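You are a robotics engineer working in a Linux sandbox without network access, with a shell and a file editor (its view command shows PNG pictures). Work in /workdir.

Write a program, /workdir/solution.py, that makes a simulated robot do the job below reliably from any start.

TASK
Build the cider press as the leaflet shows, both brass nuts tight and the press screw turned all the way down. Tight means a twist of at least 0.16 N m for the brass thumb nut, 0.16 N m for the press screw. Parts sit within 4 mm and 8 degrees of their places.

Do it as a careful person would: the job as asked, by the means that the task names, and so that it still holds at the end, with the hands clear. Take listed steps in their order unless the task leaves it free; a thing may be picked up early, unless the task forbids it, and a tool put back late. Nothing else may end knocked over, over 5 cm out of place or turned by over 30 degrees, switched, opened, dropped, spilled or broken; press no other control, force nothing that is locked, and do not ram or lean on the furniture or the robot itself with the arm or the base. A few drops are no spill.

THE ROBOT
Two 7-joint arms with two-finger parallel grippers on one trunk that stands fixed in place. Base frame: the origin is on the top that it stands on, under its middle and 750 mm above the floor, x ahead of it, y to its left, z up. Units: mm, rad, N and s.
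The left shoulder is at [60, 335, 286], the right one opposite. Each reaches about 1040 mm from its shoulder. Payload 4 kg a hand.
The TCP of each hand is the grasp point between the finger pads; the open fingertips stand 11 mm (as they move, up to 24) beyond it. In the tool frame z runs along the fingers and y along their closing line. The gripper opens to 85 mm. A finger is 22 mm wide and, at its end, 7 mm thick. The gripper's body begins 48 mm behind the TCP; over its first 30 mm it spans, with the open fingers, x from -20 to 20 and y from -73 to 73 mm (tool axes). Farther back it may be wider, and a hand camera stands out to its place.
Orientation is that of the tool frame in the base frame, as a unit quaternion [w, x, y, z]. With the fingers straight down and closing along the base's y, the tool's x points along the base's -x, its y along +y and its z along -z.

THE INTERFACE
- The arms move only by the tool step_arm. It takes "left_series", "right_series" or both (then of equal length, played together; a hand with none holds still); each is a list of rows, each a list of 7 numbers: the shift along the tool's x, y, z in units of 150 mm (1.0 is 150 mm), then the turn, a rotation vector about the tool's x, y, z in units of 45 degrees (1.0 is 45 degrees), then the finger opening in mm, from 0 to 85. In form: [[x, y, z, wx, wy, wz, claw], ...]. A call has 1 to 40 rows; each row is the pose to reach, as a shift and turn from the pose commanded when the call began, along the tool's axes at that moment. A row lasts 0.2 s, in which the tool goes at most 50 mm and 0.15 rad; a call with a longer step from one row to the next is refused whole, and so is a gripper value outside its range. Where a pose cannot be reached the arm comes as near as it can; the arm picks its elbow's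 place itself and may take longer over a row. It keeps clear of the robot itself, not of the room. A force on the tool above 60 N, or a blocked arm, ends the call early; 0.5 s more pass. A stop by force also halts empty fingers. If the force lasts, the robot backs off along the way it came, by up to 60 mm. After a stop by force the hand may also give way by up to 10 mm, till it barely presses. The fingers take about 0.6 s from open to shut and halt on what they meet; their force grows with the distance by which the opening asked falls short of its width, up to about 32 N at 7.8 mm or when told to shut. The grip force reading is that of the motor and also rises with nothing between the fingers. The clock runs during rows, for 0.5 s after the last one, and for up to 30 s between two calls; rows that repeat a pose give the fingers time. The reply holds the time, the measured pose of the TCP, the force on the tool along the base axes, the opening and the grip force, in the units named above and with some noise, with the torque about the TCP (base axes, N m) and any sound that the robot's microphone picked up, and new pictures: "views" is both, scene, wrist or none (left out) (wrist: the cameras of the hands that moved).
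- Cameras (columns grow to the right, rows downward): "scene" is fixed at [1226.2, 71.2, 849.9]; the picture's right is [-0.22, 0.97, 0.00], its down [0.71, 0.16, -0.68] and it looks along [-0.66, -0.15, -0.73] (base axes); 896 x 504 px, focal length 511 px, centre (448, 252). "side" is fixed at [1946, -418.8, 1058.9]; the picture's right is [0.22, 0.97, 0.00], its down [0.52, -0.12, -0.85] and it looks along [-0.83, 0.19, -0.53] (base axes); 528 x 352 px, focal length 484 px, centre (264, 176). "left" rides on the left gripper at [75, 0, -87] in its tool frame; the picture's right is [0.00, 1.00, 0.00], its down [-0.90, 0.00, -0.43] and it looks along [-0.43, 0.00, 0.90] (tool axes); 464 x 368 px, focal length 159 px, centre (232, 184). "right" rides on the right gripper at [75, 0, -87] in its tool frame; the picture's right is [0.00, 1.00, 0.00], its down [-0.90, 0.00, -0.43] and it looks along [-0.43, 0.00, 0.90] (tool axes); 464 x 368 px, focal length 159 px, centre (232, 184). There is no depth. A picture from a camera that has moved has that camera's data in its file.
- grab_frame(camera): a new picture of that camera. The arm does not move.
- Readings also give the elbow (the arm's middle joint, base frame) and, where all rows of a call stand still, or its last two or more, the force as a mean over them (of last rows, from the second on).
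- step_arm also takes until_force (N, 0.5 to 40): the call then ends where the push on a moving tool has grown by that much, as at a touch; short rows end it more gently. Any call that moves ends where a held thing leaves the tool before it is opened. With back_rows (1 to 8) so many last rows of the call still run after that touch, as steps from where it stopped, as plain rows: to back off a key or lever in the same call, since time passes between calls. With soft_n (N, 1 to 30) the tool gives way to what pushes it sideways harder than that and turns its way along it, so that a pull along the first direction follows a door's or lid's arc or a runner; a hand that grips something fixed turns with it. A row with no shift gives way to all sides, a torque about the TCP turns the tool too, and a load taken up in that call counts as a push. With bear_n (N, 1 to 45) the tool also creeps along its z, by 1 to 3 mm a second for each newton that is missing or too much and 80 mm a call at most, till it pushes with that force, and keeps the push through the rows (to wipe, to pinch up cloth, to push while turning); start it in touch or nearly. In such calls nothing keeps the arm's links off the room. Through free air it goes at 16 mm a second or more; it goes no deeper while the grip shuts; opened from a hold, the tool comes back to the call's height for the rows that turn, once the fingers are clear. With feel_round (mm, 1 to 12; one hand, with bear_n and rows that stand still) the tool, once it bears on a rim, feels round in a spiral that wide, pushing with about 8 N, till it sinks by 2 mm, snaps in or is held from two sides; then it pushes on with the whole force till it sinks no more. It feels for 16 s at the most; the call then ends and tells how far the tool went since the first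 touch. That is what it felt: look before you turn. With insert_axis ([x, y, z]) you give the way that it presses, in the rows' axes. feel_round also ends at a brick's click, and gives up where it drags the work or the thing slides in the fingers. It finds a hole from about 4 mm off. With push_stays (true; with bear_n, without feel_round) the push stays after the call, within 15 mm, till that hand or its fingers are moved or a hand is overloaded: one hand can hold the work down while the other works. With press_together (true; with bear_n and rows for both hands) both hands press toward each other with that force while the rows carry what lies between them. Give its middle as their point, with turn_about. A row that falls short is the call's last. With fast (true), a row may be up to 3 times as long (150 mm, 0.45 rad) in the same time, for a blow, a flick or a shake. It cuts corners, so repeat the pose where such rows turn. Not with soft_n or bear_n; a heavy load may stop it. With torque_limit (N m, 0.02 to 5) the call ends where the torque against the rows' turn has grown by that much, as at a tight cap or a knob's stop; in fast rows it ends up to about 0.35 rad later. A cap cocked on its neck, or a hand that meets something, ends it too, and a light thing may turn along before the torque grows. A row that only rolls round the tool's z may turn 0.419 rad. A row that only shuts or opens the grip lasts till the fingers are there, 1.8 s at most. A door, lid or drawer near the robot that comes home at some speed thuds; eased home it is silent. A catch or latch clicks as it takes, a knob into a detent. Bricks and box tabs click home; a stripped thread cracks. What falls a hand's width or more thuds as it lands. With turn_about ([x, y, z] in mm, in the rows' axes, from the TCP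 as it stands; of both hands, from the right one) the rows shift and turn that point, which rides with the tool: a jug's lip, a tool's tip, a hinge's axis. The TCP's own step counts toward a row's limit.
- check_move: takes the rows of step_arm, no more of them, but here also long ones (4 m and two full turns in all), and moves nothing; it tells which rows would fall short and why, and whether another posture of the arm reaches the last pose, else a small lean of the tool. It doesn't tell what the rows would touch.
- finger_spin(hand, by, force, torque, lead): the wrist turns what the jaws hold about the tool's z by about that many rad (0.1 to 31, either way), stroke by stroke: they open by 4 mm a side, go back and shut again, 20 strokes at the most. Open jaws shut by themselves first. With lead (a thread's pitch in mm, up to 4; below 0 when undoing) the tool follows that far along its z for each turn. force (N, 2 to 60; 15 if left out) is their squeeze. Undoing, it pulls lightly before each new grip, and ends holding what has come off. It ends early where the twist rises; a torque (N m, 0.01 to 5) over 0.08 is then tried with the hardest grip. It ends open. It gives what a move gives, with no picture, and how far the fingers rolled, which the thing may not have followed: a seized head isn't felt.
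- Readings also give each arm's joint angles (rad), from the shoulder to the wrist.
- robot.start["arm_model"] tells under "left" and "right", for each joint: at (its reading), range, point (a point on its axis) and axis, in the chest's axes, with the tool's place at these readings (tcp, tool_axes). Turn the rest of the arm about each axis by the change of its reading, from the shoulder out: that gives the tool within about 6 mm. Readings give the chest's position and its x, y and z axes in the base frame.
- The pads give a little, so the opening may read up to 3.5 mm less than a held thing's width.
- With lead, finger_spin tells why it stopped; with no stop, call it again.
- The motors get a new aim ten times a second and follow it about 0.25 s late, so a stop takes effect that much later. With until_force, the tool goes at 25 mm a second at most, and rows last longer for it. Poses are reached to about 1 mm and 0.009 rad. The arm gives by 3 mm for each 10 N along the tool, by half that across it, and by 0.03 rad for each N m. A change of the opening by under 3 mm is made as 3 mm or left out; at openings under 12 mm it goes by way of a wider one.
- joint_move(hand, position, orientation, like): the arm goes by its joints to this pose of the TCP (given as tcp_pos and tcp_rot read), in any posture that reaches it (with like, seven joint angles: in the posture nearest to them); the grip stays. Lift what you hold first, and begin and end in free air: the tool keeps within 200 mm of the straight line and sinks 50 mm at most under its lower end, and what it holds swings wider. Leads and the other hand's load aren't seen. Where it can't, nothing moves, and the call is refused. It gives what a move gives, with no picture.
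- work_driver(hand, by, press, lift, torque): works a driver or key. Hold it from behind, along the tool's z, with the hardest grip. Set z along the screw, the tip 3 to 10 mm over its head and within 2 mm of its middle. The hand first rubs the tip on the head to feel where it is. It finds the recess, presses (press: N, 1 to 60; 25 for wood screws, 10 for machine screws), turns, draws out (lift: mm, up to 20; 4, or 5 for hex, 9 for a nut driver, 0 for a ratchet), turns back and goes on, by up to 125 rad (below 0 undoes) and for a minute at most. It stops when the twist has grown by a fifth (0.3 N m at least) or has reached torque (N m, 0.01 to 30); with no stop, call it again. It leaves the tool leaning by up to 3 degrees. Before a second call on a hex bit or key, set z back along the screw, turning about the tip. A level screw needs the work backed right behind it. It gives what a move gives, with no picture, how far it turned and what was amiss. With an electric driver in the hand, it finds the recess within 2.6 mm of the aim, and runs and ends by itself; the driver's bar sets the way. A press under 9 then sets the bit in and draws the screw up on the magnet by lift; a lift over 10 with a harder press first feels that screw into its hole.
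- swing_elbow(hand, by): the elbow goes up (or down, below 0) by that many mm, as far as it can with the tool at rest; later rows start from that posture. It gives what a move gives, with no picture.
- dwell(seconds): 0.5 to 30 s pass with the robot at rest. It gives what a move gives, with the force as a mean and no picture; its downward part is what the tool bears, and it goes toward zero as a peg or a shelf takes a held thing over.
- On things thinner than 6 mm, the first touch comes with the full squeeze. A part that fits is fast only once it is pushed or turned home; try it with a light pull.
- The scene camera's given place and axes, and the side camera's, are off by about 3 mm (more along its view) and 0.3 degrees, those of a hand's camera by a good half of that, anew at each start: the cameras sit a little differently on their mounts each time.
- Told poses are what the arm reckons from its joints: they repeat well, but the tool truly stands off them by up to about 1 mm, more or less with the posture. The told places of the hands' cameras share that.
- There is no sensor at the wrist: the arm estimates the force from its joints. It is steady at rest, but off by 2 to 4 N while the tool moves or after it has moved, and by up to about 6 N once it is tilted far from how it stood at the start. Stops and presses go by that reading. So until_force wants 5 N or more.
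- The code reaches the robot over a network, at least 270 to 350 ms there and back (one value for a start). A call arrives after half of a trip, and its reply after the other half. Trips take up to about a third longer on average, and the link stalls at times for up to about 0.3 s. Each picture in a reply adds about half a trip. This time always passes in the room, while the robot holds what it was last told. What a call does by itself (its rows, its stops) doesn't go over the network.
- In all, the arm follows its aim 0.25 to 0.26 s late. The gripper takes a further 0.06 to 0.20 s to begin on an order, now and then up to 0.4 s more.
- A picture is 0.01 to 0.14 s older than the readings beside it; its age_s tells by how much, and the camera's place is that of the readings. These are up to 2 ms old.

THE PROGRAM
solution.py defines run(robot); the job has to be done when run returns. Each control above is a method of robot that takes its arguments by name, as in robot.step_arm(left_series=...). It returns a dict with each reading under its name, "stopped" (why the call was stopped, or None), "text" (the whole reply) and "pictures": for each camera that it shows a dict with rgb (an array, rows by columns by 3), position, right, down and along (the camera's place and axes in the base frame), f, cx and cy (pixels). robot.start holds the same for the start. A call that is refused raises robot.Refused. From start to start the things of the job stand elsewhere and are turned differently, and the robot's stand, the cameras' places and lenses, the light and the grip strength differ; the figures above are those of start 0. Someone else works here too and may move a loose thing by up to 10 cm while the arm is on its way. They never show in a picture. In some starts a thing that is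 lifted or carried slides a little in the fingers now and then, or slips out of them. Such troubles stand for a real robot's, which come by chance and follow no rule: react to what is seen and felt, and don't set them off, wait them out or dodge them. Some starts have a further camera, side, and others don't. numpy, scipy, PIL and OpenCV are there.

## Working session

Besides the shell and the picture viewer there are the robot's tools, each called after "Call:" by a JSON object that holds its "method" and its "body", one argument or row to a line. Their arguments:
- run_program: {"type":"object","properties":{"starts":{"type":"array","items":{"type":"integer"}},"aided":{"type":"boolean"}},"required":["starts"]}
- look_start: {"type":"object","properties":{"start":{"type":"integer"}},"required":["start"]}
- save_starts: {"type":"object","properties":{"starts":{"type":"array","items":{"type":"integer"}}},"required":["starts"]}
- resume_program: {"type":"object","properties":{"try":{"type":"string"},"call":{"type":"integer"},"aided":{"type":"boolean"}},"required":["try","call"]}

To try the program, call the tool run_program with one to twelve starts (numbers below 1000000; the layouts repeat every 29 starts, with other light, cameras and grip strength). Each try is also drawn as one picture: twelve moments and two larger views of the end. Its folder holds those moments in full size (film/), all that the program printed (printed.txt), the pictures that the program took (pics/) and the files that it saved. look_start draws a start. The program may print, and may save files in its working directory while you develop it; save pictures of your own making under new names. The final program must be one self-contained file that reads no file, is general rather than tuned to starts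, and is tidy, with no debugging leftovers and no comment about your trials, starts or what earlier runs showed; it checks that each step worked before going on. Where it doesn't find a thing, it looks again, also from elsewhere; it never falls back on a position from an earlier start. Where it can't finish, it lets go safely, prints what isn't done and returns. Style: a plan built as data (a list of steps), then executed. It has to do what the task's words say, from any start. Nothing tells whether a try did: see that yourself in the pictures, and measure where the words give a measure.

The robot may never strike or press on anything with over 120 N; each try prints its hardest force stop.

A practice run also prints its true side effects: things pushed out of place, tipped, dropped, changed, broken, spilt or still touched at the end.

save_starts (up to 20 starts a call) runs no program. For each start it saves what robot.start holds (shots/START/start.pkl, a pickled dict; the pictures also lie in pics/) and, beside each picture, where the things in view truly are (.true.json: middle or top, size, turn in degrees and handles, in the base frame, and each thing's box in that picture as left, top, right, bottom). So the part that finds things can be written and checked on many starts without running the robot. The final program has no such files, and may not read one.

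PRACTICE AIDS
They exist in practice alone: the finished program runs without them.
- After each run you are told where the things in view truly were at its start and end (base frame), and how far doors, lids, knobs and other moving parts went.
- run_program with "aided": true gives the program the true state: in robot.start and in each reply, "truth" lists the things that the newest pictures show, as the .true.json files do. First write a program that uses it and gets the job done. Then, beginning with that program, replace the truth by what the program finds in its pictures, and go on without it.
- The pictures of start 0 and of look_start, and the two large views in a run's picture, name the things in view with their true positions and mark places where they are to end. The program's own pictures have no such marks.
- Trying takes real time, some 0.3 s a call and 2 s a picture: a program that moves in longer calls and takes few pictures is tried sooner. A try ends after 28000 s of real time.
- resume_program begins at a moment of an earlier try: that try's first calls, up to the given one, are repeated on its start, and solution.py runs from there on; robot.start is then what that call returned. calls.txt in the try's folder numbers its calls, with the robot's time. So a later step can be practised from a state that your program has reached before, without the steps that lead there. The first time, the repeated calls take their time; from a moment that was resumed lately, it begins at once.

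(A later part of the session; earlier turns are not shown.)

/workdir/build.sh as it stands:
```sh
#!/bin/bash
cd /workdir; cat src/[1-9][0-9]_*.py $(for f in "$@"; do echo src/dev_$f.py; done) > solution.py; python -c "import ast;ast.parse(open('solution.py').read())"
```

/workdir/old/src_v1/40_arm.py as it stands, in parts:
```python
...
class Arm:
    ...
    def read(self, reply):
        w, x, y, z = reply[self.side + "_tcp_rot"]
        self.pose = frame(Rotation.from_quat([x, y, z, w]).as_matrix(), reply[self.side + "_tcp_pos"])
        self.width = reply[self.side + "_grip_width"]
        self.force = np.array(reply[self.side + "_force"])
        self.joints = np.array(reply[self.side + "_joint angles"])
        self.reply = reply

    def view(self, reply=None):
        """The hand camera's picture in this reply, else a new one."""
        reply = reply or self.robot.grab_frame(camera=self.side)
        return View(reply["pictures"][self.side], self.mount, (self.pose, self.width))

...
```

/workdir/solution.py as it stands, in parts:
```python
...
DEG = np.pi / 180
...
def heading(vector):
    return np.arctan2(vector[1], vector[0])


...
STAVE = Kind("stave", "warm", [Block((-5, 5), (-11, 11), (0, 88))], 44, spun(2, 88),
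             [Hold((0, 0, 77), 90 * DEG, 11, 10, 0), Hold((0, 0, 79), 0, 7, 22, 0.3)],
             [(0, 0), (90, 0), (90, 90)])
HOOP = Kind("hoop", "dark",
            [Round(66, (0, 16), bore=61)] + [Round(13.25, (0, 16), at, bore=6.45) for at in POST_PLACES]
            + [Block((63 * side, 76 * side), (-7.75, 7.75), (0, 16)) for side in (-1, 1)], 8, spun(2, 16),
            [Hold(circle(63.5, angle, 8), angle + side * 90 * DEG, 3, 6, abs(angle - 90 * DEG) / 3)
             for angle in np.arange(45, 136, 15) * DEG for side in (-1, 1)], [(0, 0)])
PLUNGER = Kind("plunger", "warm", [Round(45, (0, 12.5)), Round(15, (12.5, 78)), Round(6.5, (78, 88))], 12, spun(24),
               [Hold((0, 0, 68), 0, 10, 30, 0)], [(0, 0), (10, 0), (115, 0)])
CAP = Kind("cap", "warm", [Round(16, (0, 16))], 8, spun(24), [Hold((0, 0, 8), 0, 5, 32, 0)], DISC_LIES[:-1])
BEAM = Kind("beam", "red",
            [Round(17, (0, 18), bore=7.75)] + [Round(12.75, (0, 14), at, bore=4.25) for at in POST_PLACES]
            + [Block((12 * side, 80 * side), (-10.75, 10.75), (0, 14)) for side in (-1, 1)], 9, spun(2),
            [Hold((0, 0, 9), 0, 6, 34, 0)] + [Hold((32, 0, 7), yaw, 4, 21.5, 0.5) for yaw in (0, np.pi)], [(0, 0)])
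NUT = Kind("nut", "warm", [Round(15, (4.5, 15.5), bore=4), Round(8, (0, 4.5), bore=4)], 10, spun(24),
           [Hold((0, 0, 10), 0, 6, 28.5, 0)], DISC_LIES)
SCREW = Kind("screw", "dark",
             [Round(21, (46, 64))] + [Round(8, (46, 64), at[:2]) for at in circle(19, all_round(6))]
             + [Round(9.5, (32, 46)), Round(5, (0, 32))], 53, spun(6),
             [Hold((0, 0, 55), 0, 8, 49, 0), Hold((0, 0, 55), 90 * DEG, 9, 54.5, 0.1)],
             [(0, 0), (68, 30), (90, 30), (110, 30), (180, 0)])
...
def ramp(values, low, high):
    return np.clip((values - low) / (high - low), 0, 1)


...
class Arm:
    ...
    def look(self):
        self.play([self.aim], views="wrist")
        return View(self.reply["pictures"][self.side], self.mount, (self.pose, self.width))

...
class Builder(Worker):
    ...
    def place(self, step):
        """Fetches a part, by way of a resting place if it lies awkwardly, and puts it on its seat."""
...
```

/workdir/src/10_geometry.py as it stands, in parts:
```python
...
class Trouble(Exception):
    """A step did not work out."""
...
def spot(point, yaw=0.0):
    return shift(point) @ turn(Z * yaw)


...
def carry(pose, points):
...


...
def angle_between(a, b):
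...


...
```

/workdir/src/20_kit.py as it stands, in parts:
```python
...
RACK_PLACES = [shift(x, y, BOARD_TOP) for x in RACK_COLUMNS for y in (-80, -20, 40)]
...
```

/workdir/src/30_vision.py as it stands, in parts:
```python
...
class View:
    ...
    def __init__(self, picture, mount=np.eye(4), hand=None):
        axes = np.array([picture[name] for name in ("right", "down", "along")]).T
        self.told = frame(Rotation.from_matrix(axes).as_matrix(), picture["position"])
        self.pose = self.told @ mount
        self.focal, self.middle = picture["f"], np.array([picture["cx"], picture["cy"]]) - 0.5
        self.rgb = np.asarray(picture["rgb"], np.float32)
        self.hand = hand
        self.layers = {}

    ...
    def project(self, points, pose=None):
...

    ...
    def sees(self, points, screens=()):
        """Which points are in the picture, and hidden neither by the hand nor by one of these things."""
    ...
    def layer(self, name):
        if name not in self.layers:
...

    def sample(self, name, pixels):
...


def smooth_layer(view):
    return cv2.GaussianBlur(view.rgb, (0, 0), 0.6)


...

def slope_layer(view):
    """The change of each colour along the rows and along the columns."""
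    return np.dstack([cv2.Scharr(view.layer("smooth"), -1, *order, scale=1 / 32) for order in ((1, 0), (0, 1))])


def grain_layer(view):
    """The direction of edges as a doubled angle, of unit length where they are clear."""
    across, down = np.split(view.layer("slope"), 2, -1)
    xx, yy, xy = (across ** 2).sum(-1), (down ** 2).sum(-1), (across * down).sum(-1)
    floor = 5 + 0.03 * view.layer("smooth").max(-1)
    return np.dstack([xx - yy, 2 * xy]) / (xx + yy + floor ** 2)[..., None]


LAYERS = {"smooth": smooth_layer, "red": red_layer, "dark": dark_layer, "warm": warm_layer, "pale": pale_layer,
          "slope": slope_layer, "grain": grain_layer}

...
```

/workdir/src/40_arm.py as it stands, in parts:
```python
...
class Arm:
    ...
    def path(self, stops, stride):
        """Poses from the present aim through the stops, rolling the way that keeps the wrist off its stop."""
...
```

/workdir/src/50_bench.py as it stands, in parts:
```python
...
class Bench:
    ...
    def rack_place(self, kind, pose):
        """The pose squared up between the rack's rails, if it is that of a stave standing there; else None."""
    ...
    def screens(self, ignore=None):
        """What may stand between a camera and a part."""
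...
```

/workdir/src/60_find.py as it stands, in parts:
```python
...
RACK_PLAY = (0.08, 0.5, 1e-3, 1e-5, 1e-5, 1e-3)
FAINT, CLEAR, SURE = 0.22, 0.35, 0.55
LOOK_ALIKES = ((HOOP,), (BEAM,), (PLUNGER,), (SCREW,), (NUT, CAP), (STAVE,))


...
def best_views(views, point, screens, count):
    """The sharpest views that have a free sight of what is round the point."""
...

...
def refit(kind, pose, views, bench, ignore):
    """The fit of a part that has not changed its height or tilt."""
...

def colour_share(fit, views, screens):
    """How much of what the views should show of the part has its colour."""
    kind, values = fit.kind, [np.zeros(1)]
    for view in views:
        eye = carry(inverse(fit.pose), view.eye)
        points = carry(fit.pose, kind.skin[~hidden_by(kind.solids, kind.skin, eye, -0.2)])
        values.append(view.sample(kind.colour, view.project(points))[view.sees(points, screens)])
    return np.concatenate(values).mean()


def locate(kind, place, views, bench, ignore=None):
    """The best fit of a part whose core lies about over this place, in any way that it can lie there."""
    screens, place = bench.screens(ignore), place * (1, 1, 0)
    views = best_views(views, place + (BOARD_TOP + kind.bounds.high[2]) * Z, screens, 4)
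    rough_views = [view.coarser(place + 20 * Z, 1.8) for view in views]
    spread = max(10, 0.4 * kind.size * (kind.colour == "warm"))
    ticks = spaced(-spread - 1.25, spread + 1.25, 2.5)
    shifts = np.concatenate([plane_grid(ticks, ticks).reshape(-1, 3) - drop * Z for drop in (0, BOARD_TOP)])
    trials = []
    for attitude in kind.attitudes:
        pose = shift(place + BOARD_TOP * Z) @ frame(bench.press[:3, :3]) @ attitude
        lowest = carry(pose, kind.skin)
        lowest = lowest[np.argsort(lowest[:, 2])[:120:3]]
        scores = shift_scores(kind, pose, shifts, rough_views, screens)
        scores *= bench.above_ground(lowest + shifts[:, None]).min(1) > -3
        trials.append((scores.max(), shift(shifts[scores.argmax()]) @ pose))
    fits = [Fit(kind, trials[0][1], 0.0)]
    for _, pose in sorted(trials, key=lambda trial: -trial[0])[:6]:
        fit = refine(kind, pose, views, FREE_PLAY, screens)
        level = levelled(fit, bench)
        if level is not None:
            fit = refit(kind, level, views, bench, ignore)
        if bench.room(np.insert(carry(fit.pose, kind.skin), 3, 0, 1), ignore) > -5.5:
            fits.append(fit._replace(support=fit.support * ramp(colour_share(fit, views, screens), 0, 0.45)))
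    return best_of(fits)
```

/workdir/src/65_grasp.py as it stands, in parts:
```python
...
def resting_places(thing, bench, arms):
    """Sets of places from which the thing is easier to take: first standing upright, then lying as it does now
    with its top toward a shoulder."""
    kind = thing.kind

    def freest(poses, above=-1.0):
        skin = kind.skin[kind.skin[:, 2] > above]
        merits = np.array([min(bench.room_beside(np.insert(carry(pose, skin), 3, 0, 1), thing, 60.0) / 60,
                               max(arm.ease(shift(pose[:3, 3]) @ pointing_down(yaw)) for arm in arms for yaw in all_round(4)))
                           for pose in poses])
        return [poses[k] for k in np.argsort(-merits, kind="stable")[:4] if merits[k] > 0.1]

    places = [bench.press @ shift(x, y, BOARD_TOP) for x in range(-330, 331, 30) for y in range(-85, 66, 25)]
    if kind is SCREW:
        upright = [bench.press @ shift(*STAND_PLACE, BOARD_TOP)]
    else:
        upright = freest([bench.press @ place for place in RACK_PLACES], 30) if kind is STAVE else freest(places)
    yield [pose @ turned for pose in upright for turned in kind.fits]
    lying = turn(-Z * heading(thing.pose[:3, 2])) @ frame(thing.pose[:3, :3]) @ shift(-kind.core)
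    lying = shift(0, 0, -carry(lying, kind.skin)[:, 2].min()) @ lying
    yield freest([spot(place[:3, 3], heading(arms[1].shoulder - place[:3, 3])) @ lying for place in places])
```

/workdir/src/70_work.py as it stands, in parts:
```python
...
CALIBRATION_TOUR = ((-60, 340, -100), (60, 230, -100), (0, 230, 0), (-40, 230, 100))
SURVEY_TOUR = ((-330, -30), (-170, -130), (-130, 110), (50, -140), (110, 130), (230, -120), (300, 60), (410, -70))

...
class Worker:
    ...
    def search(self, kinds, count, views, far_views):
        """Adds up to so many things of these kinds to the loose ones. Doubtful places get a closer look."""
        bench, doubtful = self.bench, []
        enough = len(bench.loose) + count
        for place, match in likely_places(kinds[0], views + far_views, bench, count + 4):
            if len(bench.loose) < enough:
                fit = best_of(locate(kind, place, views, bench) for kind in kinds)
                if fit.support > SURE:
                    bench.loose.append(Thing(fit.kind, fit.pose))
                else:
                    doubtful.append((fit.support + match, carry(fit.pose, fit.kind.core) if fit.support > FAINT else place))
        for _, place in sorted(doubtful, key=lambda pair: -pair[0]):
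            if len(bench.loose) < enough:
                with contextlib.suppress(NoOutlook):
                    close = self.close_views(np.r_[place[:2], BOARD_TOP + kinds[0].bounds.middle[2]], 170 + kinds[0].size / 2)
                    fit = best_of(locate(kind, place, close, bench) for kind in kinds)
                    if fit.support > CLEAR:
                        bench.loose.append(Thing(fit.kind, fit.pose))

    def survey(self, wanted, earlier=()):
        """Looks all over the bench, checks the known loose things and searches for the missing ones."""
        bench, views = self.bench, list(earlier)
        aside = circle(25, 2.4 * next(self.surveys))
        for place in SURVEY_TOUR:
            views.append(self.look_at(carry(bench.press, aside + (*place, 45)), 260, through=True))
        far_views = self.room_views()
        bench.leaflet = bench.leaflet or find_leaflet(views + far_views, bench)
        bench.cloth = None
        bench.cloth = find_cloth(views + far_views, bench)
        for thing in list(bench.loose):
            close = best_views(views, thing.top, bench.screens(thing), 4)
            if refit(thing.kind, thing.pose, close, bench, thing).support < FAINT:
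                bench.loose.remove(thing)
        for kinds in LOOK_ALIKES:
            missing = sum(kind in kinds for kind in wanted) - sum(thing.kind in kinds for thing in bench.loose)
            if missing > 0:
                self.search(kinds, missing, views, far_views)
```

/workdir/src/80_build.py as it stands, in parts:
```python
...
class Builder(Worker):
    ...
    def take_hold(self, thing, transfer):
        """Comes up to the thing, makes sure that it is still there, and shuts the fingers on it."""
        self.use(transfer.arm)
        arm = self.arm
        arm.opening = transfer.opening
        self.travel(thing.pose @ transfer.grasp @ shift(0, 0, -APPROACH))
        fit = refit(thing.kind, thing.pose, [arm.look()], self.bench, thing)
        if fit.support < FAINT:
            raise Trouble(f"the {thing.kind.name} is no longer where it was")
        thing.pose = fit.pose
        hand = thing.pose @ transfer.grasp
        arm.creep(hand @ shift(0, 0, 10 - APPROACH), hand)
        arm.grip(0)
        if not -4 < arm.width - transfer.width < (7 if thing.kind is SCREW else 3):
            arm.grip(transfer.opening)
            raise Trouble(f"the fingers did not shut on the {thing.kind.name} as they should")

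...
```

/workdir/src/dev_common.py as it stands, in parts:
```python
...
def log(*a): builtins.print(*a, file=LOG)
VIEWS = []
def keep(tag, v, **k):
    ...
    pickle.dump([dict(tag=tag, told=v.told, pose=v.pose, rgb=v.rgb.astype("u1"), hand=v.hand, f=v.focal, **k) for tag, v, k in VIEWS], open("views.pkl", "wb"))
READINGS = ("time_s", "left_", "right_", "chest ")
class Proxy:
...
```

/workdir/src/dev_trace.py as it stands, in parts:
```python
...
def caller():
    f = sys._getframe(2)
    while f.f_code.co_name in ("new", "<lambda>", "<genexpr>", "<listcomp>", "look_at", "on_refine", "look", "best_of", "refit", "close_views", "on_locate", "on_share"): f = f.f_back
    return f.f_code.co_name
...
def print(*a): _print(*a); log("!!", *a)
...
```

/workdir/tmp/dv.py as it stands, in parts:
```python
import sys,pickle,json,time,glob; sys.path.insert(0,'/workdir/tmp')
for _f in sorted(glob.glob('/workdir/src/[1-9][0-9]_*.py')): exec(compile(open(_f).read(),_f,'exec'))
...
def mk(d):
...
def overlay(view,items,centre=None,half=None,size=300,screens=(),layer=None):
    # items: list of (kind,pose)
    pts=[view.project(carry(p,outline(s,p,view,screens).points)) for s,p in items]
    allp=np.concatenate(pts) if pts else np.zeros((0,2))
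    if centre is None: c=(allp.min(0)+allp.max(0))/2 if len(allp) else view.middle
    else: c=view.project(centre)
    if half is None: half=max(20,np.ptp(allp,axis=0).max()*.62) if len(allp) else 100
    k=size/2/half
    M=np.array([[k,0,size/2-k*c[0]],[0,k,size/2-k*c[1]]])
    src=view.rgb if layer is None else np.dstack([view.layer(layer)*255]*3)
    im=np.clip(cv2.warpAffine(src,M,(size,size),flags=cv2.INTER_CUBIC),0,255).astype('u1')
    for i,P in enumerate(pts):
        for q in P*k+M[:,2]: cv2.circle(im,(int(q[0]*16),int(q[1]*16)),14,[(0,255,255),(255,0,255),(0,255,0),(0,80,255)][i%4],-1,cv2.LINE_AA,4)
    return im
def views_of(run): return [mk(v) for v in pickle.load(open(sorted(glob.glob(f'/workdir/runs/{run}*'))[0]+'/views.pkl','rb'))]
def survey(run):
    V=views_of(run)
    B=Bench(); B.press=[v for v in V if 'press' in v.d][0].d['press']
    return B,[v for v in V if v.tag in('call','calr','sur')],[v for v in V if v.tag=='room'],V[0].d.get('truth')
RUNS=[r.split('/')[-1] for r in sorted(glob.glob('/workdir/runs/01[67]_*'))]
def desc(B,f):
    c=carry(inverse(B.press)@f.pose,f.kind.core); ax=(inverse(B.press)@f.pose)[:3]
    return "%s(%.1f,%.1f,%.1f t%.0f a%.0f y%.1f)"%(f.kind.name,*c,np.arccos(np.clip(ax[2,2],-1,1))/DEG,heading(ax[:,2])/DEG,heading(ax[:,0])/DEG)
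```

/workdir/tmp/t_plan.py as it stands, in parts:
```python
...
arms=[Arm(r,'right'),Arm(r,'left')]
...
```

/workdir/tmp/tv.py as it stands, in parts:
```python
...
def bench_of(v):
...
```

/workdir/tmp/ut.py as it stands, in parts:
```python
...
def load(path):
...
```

```bash
cd /workdir && python - <<'E'
p='src/65_grasp.py'; s=open(p).read()
s=s.replace("with its top toward a shoulder","with its top toward the nearer shoulder")
s=s.replace("    yield freest([spot(place[:3, 3], heading(arms[1].shoulder - place[:3, 3])) @ lying for place in places])","""    ways = [min((arm.shoulder - place[:3, 3] for arm in arms), key=np.linalg.norm) for place in places]
    yield freest([spot(place[:3, 3], heading(way)) @ lying for place, way in zip(places, ways)])""")
open(p,'w').write(s)
p='src/60_find.py'; s=open(p).read()
s=s.replace("ramp(colour_share(fit, views, screens), 0, 0.45)","ramp(colour_share(fit, views, screens), 0, 0.3)")
s=s.replace('''FAINT, CLEAR, SURE = 0.22, 0.35, 0.55
LOOK_ALIKES = ((HOOP,), (BEAM,), (PLUNGER,), (SCREW,), (NUT, CAP), (STAVE,))''','''FAINT, CLEAR, SURE = 0.22, 0.35, 0.55
# The kinds that are searched for together, and the support from afar that spares them a closer look.
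LOOK_ALIKES = {(HOOP,): CLEAR, (BEAM,): CLEAR, (PLUNGER,): CLEAR, (SCREW,): CLEAR, (NUT, CAP): SURE, (STAVE,): SURE}''')
open(p,'w').write(s)
p='src/70_work.py'; s=open(p).read()
s=s.replace("if fit.support > SURE:","if fit.support > LOOK_ALIKES[kinds]:")
open(p,'w').write(s)
E
./build.sh common trace; cd tmp && export OMP_NUM_THREADS=1 && (python t_plan.py 3 6 'screw' > s1.txt 2>&1 & python t_plan.py 7 9 'screw' > s2.txt 2>&1; wait; cat s1.txt s2.txt | grep -A1 rest); python -m pyflakes ../solution.py | head
```

```text
   screw(-147.4,-33.3,32.9 t91 a-1 y90.4) l 18.0 14.0 [-11.8   7.8  55. ] lean 10/10 ease 1.00/1.00 -> rest 3.9s
   screw(210.0,65.0,33.6 t91 a121 y-147.2) r 54.5 14.0 [ 6.  -3.4 49.2] lean 41/50 ease 0.79/1.00  0.2s
--
   screw(-154.2,-32.6,32.8 t91 a15 y106.1) l 18.0 14.0 [-13.    8.9  55. ] lean 21/21 ease 1.00/1.00 -> rest 5.8s
   screw(210.0,65.0,33.6 t91 a129 y-140.3) r 54.5 14.0 [ 6.  -3.4 49.2] lean 41/50 ease 0.15/1.00  0.3s
--
   screw(-200.5,-98.3,33.4 t89 a142 y-129.6) l 18.0 14.0 [-12.1   7.   55. ] lean 1/1 ease 1.00/1.00 -> rest 3.3s
   screw(210.0,40.0,33.5 t89 a120 y-152.3) l 54.5 14.0 [ 5.  -2.9 48.1] lean 49/40 ease 1.00/1.00  0.1s
--
   screw(-99.4,-141.5,33.6 t92 a75 y169.1) l 54.5 14.0 [ 7.8 -4.5 55. ] lean 2/2 ease 0.99/1.00 -> rest 3.7s
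   screw(210.0,15.0,33.8 t92 a119 y-147.7) l 54.5 14.0 [ 6.  -3.4 49.2] lean 42/50 ease 0.74/0.90  0.2s
python3.13: No module named pyflakes
```

Call:
{"method": "run_program", "body": {
  "starts": [0,7,2,4]
}}

```text
start 0: the program did not end by itself; ended at 596 s after 213 calls; force stops 0; side effects: cp stave2 is still touched; picture: runs/020_start0/film.png
truly, at the start (base frame, mm): oak stave middle [283.0, -304.0, 53.0], turned 45.0 degrees; oak stave middle [313.0, -274.0, 53.0], turned 45.0 degrees; oak stave middle [342.0, -245.0, 53.0], turned 45.0 degrees; oak stave middle [372.0, -215.0, 53.0], turned 45.0 degrees; oak stave middle [241.0, -262.0, 53.0], turned 45.0 degrees; oak stave middle [270.0, -232.0, 53.0], turned 45.0 degrees; oak stave middle [300.0, -202.0, 53.0], turned 45.0 degrees; oak stave middle [330.0, -172.0, 53.0], turned 45.0 degrees; oak stave middle [198.0, -219.0, 53.0], turned 45.0 degrees; oak stave middle [228.0, -189.0, 53.0], turned 45.0 degrees; oak stave middle [257.0, -160.0, 53.0], turned 45.0 degrees; oak stave middle [287.0, -130.0, 53.0], turned 45.0 degrees; iron hoop middle [635.0, 235.0, 17.0], turned 45.0 degrees; oak plunger middle [322.0, -60.0, 53.0], turned 45.0 degrees; thrust cap middle [792.0, 101.0, 17.0], turned 62.0 degrees; press beam middle [716.0, 154.0, 18.0], turned 45.0 degrees
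truly, at the end (base frame, mm): oak stave middle [283.0, -304.0, 53.0], turned 45.0 degrees; oak stave middle [458.0, -35.0, 71.0], turned 60.0 degrees; oak stave middle [342.0, -245.0, 53.0], turned 45.0 degrees; oak stave middle [372.0, -215.0, 53.0], turned 45.0 degrees; oak stave middle [241.0, -262.0, 53.0], turned 45.0 degrees; oak stave middle [270.0, -232.0, 53.0], turned 45.0 degrees; oak stave middle [300.0, -202.0, 53.0], turned 45.0 degrees; oak stave middle [511.0, 57.0, 71.0], turned 60.0 degrees; oak stave middle [198.0, -219.0, 53.0], turned 45.0 degrees; oak stave middle [228.0, -189.0, 53.0], turned 45.0 degrees; oak stave middle [438.0, -15.0, 71.0], turned 30.0 degrees; oak stave middle [530.0, 37.0, 71.0], turned 30.0 degrees; iron hoop middle [635.0, 235.0, 17.0], turned 45.0 degrees; oak plunger middle [322.0, -60.0, 53.0], turned 45.0 degrees; thrust cap middle [792.0, 101.0, 17.0], turned 62.0 degrees; press beam middle [678.0, 102.0, 18.0], turned 45.0 degrees
set stave 1: the stave is no longer where it was
set stave 3: the stave is no longer where it was
set stave 3: the stave is no longer where it was

start 7: the program ran to its end; ended at 977 s after 366 calls; force stops 0; side effects: none; picture: runs/020_start7/film.png
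truly, at the start (base frame, mm): oak stave middle [283.0, -304.0, 53.0], turned 45.0 degrees; oak stave middle [313.0, -274.0, 53.0], turned 45.0 degrees; oak stave middle [342.0, -245.0, 53.0], turned 45.0 degrees; oak stave middle [372.0, -215.0, 53.0], turned 45.0 degrees; oak stave middle [240.0, -262.0, 53.0], turned 45.0 degrees; oak stave middle [270.0, -232.0, 53.0], turned 45.0 degrees; oak stave middle [300.0, -202.0, 53.0], turned 45.0 degrees; oak stave middle [330.0, -173.0, 53.0], turned 45.0 degrees; oak stave middle [198.0, -219.0, 53.0], turned 45.0 degrees; oak stave middle [228.0, -190.0, 53.0], turned 45.0 degrees; oak stave middle [257.0, -160.0, 53.0], turned 45.0 degrees; oak stave middle [287.0, -130.0, 53.0], turned 45.0 degrees; iron hoop middle [635.0, 235.0, 17.0], turned 45.0 degrees; oak plunger middle [322.0, -60.0, 53.0], turned 45.0 degrees; thrust cap middle [743.0, 41.0, 15.0], turned 42.0 degrees; press beam middle [716.0, 154.0, 18.0], turned 45.0 degrees
truly, at the end (base frame, mm): oak stave middle [485.0, -43.0, 71.0], turned 90.0 degrees; oak stave middle [458.0, 56.0, 71.0], turned -60.0 degrees; oak stave middle [439.0, -16.0, 71.0], turned 30.0 degrees; oak stave middle [511.0, 56.0, 71.0], turned 60.0 degrees; oak stave middle [243.0, -259.0, 53.0], turned 45.0 degrees; oak stave middle [438.0, 37.0, 71.0], turned -30.0 degrees; oak stave middle [458.0, -35.0, 71.0], turned 60.0 degrees; oak stave middle [530.0, 37.0, 71.0], turned 30.0 degrees; oak stave middle [510.0, -35.0, 71.0], turned -60.0 degrees; oak stave middle [432.0, 10.0, 71.0], turned 0.0 degrees; oak stave middle [485.0, 64.0, 71.0], turned 90.0 degrees; oak stave middle [531.0, -16.0, 71.0], turned 150.0 degrees; iron hoop middle [635.0, 235.0, 17.0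], turned 45.0 degrees; oak plunger middle [322.0, -60.0, 53.0], turned 45.0 degrees; thrust cap middle [743.0, 41.0, 15.0], turned 42.0 degrees; press beam middle [716.0, 154.0, 18.0], turned 45.0 degrees
set stave 3: the stave is no longer where it was
set stave 11: there is no way to take the stave
set stave 11: there is no way to take the stave
set stave 11: the stave is no longer where it was
set stave 12: no stave was found
set stave 12: there is no way to take the stave
set stave 12: there is no way to take the stave
set stave 12: there is no way to take the stave
Not done: set stave 12; put the hoop over the posts

start 2: the program ran to its end; ended at 1099 s after 376 calls; force stops 0; side effects: none; picture: runs/020_start2/film.png
truly, at the start (base frame, mm): oak stave middle [283.0, -304.0, 53.0], turned 45.0 degrees; oak stave middle [313.0, -274.0, 53.0], turned 45.0 degrees; oak stave middle [342.0, -245.0, 53.0], turned 45.0 degrees; oak stave middle [372.0, -215.0, 53.0], turned 45.0 degrees; oak stave middle [241.0, -262.0, 53.0], turned 45.0 degrees; oak stave middle [270.0, -232.0, 53.0], turned 45.0 degrees; oak stave middle [300.0, -202.0, 53.0], turned 45.0 degrees; oak stave middle [330.0, -172.0, 53.0], turned 45.0 degrees; oak stave middle [198.0, -219.0, 53.0], turned 45.0 degrees; oak stave middle [228.0, -189.0, 53.0], turned 45.0 degrees; oak stave middle [257.0, -160.0, 53.0], turned 45.0 degrees; oak stave middle [287.0, -130.0, 53.0], turned 45.0 degrees; iron hoop middle [635.0, 235.0, 17.0], turned 45.0 degrees; oak plunger middle [322.0, -60.0, 53.0], turned 45.0 degrees; thrust cap middle [674.0, -33.0, 14.0], turned -143.0 degrees; press beam middle [716.0, 154.0, 18.0], turned 45.0 degrees
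truly, at the end (base frame, mm): oak stave middle [432.0, 11.0, 71.0], turned -180.0 degrees; oak stave middle [485.0, 64.0, 71.0], turned 90.0 degrees; oak stave middle [342.0, -245.0, 53.0], turned 45.0 degrees; oak stave middle [372.0, -215.0, 53.0], turned 45.0 degrees; oak stave middle [241.0, -262.0, 53.0], turned 45.0 degrees; oak stave middle [458.0, 57.0, 71.0], turned 120.0 degrees; oak stave middle [439.0, -16.0, 71.0], turned 30.0 degrees; oak stave middle [511.0, 57.0, 71.0], turned 60.0 degrees; oak stave middle [198.0, -219.0, 53.0], turned 45.0 degrees; oak stave middle [439.0, 38.0, 71.0], turned -30.0 degrees; oak stave middle [458.0, -35.0, 71.0], turned 60.0 degrees; oak stave middle [530.0, 37.0, 71.0], turned 30.0 degrees; iron hoop middle [635.0, 235.0, 17.0], turned 45.0 degrees; oak plunger middle [322.0, -60.0, 53.0], turned 45.0 degrees; thrust cap middle [674.0, -33.0, 13.0], turned -143.0 degrees; press beam middle [716.0, 154.0, 18.0], turned 45.0 degrees
set stave 1: the stave is no longer where it was
set stave 3: the stave is no longer where it was
set stave 9: there is no way to take the stave
set stave 9: there is no way to take the stave
set stave 9: there is no way to take the stave
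set stave 9: the stave is no longer where it was
Not done: set stave 9; set stave 10

start 4: the program ran to its end; ended at 710 s after 253 calls; force stops 0; side effects: none; picture: runs/020_start4/film.png
truly, at the start (base frame, mm): oak stave middle [283.0, -304.0, 53.0], turned 45.0 degrees; oak stave middle [313.0, -274.0, 53.0], turned 45.0 degrees; oak stave middle [342.0, -245.0, 53.0], turned 45.0 degrees; oak stave middle [372.0, -215.0, 53.0], turned 45.0 degrees; oak stave middle [241.0, -262.0, 53.0], turned 45.0 degrees; oak stave middle [270.0, -232.0, 53.0], turned 45.0 degrees; oak stave middle [300.0, -202.0, 53.0], turned 45.0 degrees; oak stave middle [330.0, -172.0, 53.0], turned 45.0 degrees; oak stave middle [198.0, -219.0, 53.0], turned 45.0 degrees; oak stave middle [228.0, -189.0, 53.0], turned 45.0 degrees; oak stave middle [257.0, -160.0, 53.0], turned 45.0 degrees; oak stave middle [287.0, -130.0, 53.0], turned 45.0 degrees; iron hoop middle [635.0, 235.0, 17.0], turned 45.0 degrees; oak plunger middle [322.0, -60.0, 53.0], turned 45.0 degrees; thrust cap middle [677.0, 29.0, 17.0], turned -41.0 degrees; press beam middle [716.0, 154.0, 18.0], turned 45.0 degrees
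truly, at the end (base frame, mm): oak stave middle [511.0, -35.0, 71.0], turned 120.0 degrees; oak stave middle [438.0, 37.0, 71.0], turned -30.0 degrees; oak stave middle [457.0, -35.0, 71.0], turned 60.0 degrees; oak stave middle [511.0, 57.0, 71.0], turned 60.0 degrees; oak stave middle [241.0, -262.0, 53.0], turned 45.0 degrees; oak stave middle [431.0, 11.0, 71.0], turned 0.0 degrees; oak stave middle [484.0, 64.0, 71.0], turned 90.0 degrees; oak stave middle [531.0, 37.0, 71.0], turned 30.0 degrees; oak stave middle [530.0, -16.0, 71.0], turned -30.0 degrees; oak stave middle [484.0, -42.0, 71.0], turned 90.0 degrees; oak stave middle [457.0, 57.0, 71.0], turned -60.0 degrees; oak stave middle [438.0, -15.0, 71.0], turned 30.0 degrees; iron hoop middle [635.0, 235.0, 17.0], turned 45.0 degrees; oak plunger middle [322.0, -60.0, 53.0], turned 45.0 degrees; thrust cap middle [677.0, 29.0, 17.0], turned -41.0 degrees; press beam middle [716.0, 154.0, 18.0], turned 45.0 degrees
set stave 12: the stave is no longer where it was
set stave 12: there is no way to take the stave
set stave 12: there is no way to take the stave
set stave 12: there is no way to take the stave
Not done: set stave 12; put the hoop over the posts
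```

```bash
cd /workdir; ls runs/020_start0; tail -5 runs/020_start0/printed.txt; tail -12 runs/020_start0/log.txt | cut -c1-200; grep -h "take_hold" runs/020_*/log.txt | awk '{print $4}' | tr '\n' ' '; echo; grep -v "locate search" runs/020_start4/log.txt | tail -32 | cut -c1-220
```

```text
calls.txt
film
film.png
log.txt
pics
printed.txt
solution.py
set stave 1: the stave is no longer where it was
set stave 3: the stave is no longer where it was
set stave 3: the stave is no longer where it was
  see_load stave sup 0.56 d [0.92 0.29 0.  ] [-0.01  0.04  0.  ] 1
  sieve [-0.01 -0.89 -0.06]
  feel touch [-50.99  13.21  27.16] left 5.2 F [0.3, 0.1, 1.5]
  see_seated stave sup 0.56 d [-0.12  0.14  0.  ] [-0.02 -0.01 -0.1 ] 1
== set stave 4  #203 735s
  plan right w10 tip [-0.   -0.87 65.66] lean 10/10 ease 0.69/1.00 -> stave(-51.2,-13.7,71.0 t0 a0 y15.0) 1.0s
    off [-1.78  1.47 -0.4 ] [-1.76  0.96 -7.37] [-0.31  0.39  0.05  1.26 -0.02  1.5   1.35]
  take_hold stave sup 0.45 d [-0.06  0.    0.01] [-0.  0. -0.] 1
  width 9.9
  see_load stave sup 0.45 d [-0.15  0.31  0.  ] [-0.01 -0.06  0.  ] 1
  sieve [-0.07 -0.02 -0.04]
  feel touch [-51.18 -13.94  27.  ] left 5.0 F [0.2, -0.6, 0.2]
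0.17 0.25 0.45 0.22 0.13 0.25 0.45 0.20 0.23 0.55 0.15 0.22 0.62 0.29 0.38 0.53 0.43 0.33 0.34 0.35 0.44 0.35 0.55 0.37 0.33 0.52 0.42 0.50 0.24 0.44 0.16 0.25 0.38 0.29 0.42 0.34 0.32 0.45 0.37 0.53 
  see_load stave sup 0.71 d [-0.96 -0.07 -0.  ] [ 0.   -0.27 -0.  ] 1
  sieve [ 0.23 -0.49 -0.19]
  feel touch [ 13.04 -52.19  26.8 ] left 4.8 F [-1.0, 2.2, 2.7]
  see_seated stave sup 0.61 d [-0.85 -0.6  -0.  ] [ 0.19 -0.06 -0.72] 1
== set stave 12  #178 719s
  locate examine 2 stave(20.1,80.0,20.0 t93 a-1 y89.4) 0.30 col 0.69 0.7s
!! set stave 12: the stave is no longer where it was
STOCK 197s 1 hoop(265.5,50.0,17.0 t0 a-95 y179.8) beam(265.0,-63.7,18.0 t0 a-11 y-0.3) plunger(-165.3,65.2,21.0 t0 a-76 y-60.0) screw(-63.6,181.4,25.3 t67 a157 y-146.5) cap(148.8,-123.6,17.0 t0 a-95 y-30.1) nut(66.3,-166
== set stave 12  #201 930s
    off [-0.04 -1.23  2.34] [ 3.   -5.2  -1.76] [ 1.01  0.9  -0.45  1.36  0.43  0.98  0.54]
  locate examine 2 stave(-363.5,26.8,20.1 t90 a90 y179.8) 0.40 col 0.64 0.7s
  plan none 0.1s 4
  plan none 0.1s 16
  plan none 0.1s 3
!! set stave 12: there is no way to take the stave
STOCK 28s 1 hoop(265.5,50.0,17.0 t0 a-95 y179.8) beam(265.0,-63.7,18.0 t0 a-11 y-0.3) plunger(-165.3,65.2,21.0 t0 a-76 y-60.0) screw(-63.6,181.4,25.3 t67 a157 y-146.5) cap(148.8,-123.6,17.0 t0 a-95 y-30.1) nut(66.3,-166.
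== set stave 12  #224 993s
  locate examine 2 stave(-348.6,21.3,23.3 t90 a90 y179.8) 0.58 col 0.53 0.6s
  plan none 0.3s 4
  plan none 0.3s 16
  plan none 0.1s 3
!! set stave 12: there is no way to take the stave
STOCK 28s 1 hoop(265.5,50.0,17.0 t0 a-95 y179.8) beam(265.0,-63.7,18.0 t0 a-11 y-0.3) plunger(-165.3,65.2,21.0 t0 a-76 y-60.0) screw(-63.6,181.4,25.3 t67 a157 y-146.5) cap(148.8,-123.6,17.0 t0 a-95 y-30.1) nut(66.3,-166.
== set stave 12  #247 1036s
    off [-0.94 -2.    1.29] [ 3.35  2.97 -0.31] [ 1.4   0.87  0.1   1.28 -0.09  1.   -1.81]
  locate examine 2 stave(-366.1,13.4,18.9 t90 a90 y-179.9) 0.43 col 0.73 0.6s
  plan none 0.1s 4
  plan none 0.1s 16
  plan none 0.1s 3
!! set stave 12: there is no way to take the stave
!! Not done: set stave 12; put the hoop over the posts
END #253 1053s
```

```bash
cd /workdir && python - <<'E'
p='src/30_vision.py'; s=open(p).read()
s=s.replace('self.rgb = np.asarray(picture["rgb"], np.float32)','self.rgb = np.asarray(picture["rgb"], np.uint8)')
s=s.replace("return cv2.GaussianBlur(view.rgb, (0, 0), 0.6)","return cv2.GaussianBlur(view.rgb.astype(np.float32), (0, 0), 0.6)")
a=s.index('def slope_layer'); b=s.index('def grain_layer')
s=s[:a]+s[b:]
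s=s.replace('across, down = np.split(view.layer("slope"), 2, -1)','across, down = (cv2.Scharr(view.layer("smooth"), -1, *order, scale=1 / 32) for order in ((1, 0), (0, 1)))')
s=s.replace('''"pale": pale_layer,
          "slope": slope_layer, "grain": grain_layer}''','''"pale": pale_layer,
          "grain": grain_layer}''')
open(p,'w').write(s)

p='src/60_find.py'; s=open(p).read()
s=s.replace('''def colour_share(''','''def is_still_there(thing, views, bench):
    """Whether the views bear out a known thing. Among the rack's many edges, a stave is told by its colour."""
    if bench.rack_place(thing.kind, thing.pose) is None:
        close = best_views(views, thing.top, bench.screens(thing), 4)
        return refit(thing.kind, thing.pose, close, bench, thing).support > FAINT
    line = carry(thing.pose, np.arange(45, 85, 4)[:, None] * Z)
    return all(view.sample("warm", view.project(line)).mean() > 0.12 for view in views if view.sees(line).all())


def colour_share(''')
open(p,'w').write(s)
p='src/70_work.py'; s=open(p).read()
s=s.replace('''        for thing in list(bench.loose):
            close = best_views(views, thing.top, bench.screens(thing), 4)
            if refit(thing.kind, thing.pose, close, bench, thing).support < FAINT:
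                bench.loose.remove(thing)
''','''        bench.loose = [thing for thing in bench.loose if is_still_there(thing, views, bench)]
''')
open(p,'w').write(s)
p='src/80_build.py'; s=open(p).read()
s=s.replace('''        fit = refit(thing.kind, thing.pose, [arm.look()], self.bench, thing)
        if fit.support < FAINT:
            raise Trouble(f"the {thing.kind.name} is no longer where it was")
        thing.pose = fit.pose
''','''        if self.bench.rack_place(thing.kind, thing.pose) is None:
            fit = refit(thing.kind, thing.pose, [arm.look()], self.bench, thing)
            if fit.support < FAINT:
                raise Trouble(f"the {thing.kind.name} is no longer where it was")
            thing.pose = fit.pose
''')
open(p,'w').write(s)
p='src/dev_common.py'; s=open(p).read()
a=s.index('VIEWS = []'); b=s.index('READINGS')
s=s[:a]+'''VF = open("views.pkl", "wb")
def keep(tag, v, **k):
    pickle.dump(dict(tag=tag, told=v.told, pose=v.pose, rgb=v.rgb, hand=v.hand, f=v.focal, **k), VF); VF.flush(); return v
def dump():
    import resource
    r = resource.getrusage(resource.RUSAGE_SELF); log("cpu %.0fs mem %.0f MB" % (r.ru_utime + r.ru_stime, r.ru_maxrss / 1024))
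cv2.setNumThreads(1)
'''+s[b:]
open(p,'w').write(s)
p='tmp/dv.py'; s=open(p).read()
s=s.replace('''def views_of(run): return [mk(v) for v in pickle.load(open(sorted(glob.glob(f'/workdir/runs/{run}*'))[0]+'/views.pkl','rb'))]''','''def views_of(run):
    d=f'/workdir/runs/{run}'
    f=open((d if os.path.isdir(d) else sorted(glob.glob(d+'*'))[0])+'/views.pkl','rb'); out=[]
    while True:
        try: x=pickle.load(f)
        except Exception: break
        out+=x if isinstance(x,list) else [x]
    return [mk(v) for v in out]''').replace("import sys,","import os,sys,")
s=s.replace("src=view.rgb if","src=view.rgb.astype('f4') if")
open(p,'w').write(s)
E
./build.sh common trace; cd tmp; cat > t_rack.py <<'E'
from tv import *
for run in RUNS+['020_start2','020_start4','020_start7']:
    if run in RUNS: B,vs,room,T=survey(run)
    else:
        V=views_of(run); vs=[v for v in V if v.tag in('calibrate','survey')][:16]; B=bench_of(vs[-1])
    out=[]
    for p in RACK_PLACES:
        pts=carry(B.press@p,np.arange(45,85,4)[:,None]*Z)
        w=sorted(v.sample('warm',v.project(pts)).mean() for v in vs if v.sees(pts).all())
        out.append("%.2f/%.2f"%(w[0],w[1]))
    print(run,len(w),' '.join(out))
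E
python t_rack.py; du -sh /workdir/runs; df -h /workdir | tail -1
```

```text
016_start10 3 0.79/0.93 0.89/0.92 0.91/0.91 0.71/0.96 0.54/0.92 0.69/0.80 0.73/0.99 0.38/0.99 0.81/1.00 0.99/1.00 0.76/0.99 0.88/1.00
017_start29 3 0.72/0.83 0.82/0.82 0.83/0.86 0.59/0.90 0.28/0.83 0.55/0.90 0.58/0.89 0.09/0.93 0.49/0.95 0.93/0.95 0.58/0.94 0.77/0.98
017_start33 4 0.88/0.97 0.94/0.95 0.93/0.96 0.76/0.92 0.73/0.92 0.98/0.98 0.75/1.00 0.52/0.94 0.98/1.00 1.00/1.00 0.85/0.96 0.98/1.00
017_start35 3 0.77/0.89 0.84/0.86 0.85/0.90 0.59/0.94 0.50/0.90 0.77/0.83 0.54/0.91 0.26/0.94 0.61/0.95 0.95/0.98 0.65/0.96 0.82/0.98
017_start38 2 0.61/0.82 0.73/0.80 0.69/0.90 0.83/0.90 0.67/0.82 0.78/0.85 0.58/0.91 0.04/0.90 0.17/0.92 0.60/0.98 0.03/0.96 0.08/0.96
017_start41 2 0.82/0.87 0.85/0.90 0.79/0.94 0.84/0.91 0.76/0.88 0.90/0.90 0.63/0.84 0.19/0.96 0.69/0.97 0.67/1.00 0.23/1.00 0.53/1.00
017_start42 3 0.76/0.91 0.86/0.87 0.82/0.90 0.60/0.96 0.47/0.85 0.72/0.79 0.56/0.94 0.27/0.96 0.58/0.98 0.71/0.96 0.73/0.94 0.82/1.00
017_start46 3 0.76/0.92 0.86/0.87 0.83/0.90 0.56/0.86 0.35/0.87 0.73/0.74 0.59/0.95 0.18/0.85 0.71/0.97 0.72/0.96 0.72/0.89 0.85/0.99
017_start48 4 0.83/0.92 0.90/0.93 0.90/0.91 0.71/0.87 0.57/0.85 0.75/0.77 0.75/0.99 0.39/0.90 0.71/1.00 0.85/0.97 0.80/0.90 0.86/1.00
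017_start52 3 0.72/0.79 0.80/0.83 0.80/0.83 0.60/0.89 0.27/0.86 0.40/0.87 0.60/0.90 0.06/0.92 0.21/0.93 0.92/0.96 0.50/0.94 0.57/0.97
017_start55 3 0.87/0.95 0.91/0.94 0.91/0.96 0.72/0.98 0.70/0.93 0.85/0.95 0.73/0.98 0.48/0.99 0.93/1.00 1.00/1.00 0.85/0.99 0.93/1.00
1.1G	/workdir/runs
/dev/vda        252G  2.7G   79G   4% /Traceback (most recent call last):
  File "/workdir/tmp/t_rack.py", line 10, in <module>
    out.append("%.2f/%.2f"%(w[0],w[1]))
                                 ~^^^
IndexError: list index out of range
```

```bash
cd /workdir && python - <<'E'
p='src/60_find.py'; s=open(p).read()
s=s.replace('''    return all(view.sample("warm", view.project(line)).mean() > 0.12 for view in views if view.sees(line).all())
''','''    sides = [view for view in views if view.sees(line).all() and angle_between(view.eye - line[-1], Z) > 15 * DEG]
    return not sides or np.mean([view.sample("warm", view.project(line)) for view in sides]) > 0.45
''')
open(p,'w').write(s)
p='src/70_work.py'; s=open(p).read()
s=s.replace("SURVEY_TOUR = ((-330, -30), (-170, -130), (-130, 110), (50, -140), (110, 130), (230, -120), (300, 60), (410, -70))","SURVEY_TOUR = ((-330, 60), (-320, -110), (-170, -130), (-130, 110), (50, -140), (110, 130), (230, -120), (300, 60),\n               (410, -70))")
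open(p,'w').write(s)
p='src/dev_trace.py'; s=open(p).read()
s=s.replace('"on_locate", "on_share")','"on_locate", "on_share", "is_still_there")')
open(p,'w').write(s)
E
./build.sh common trace; rm -rf runs/018* runs/00[3-6]*; (while true; do free -m | awk 'NR==2{print $3}'; sleep 10; done > tmp/mem.txt &)
```

```text
(no output)
```

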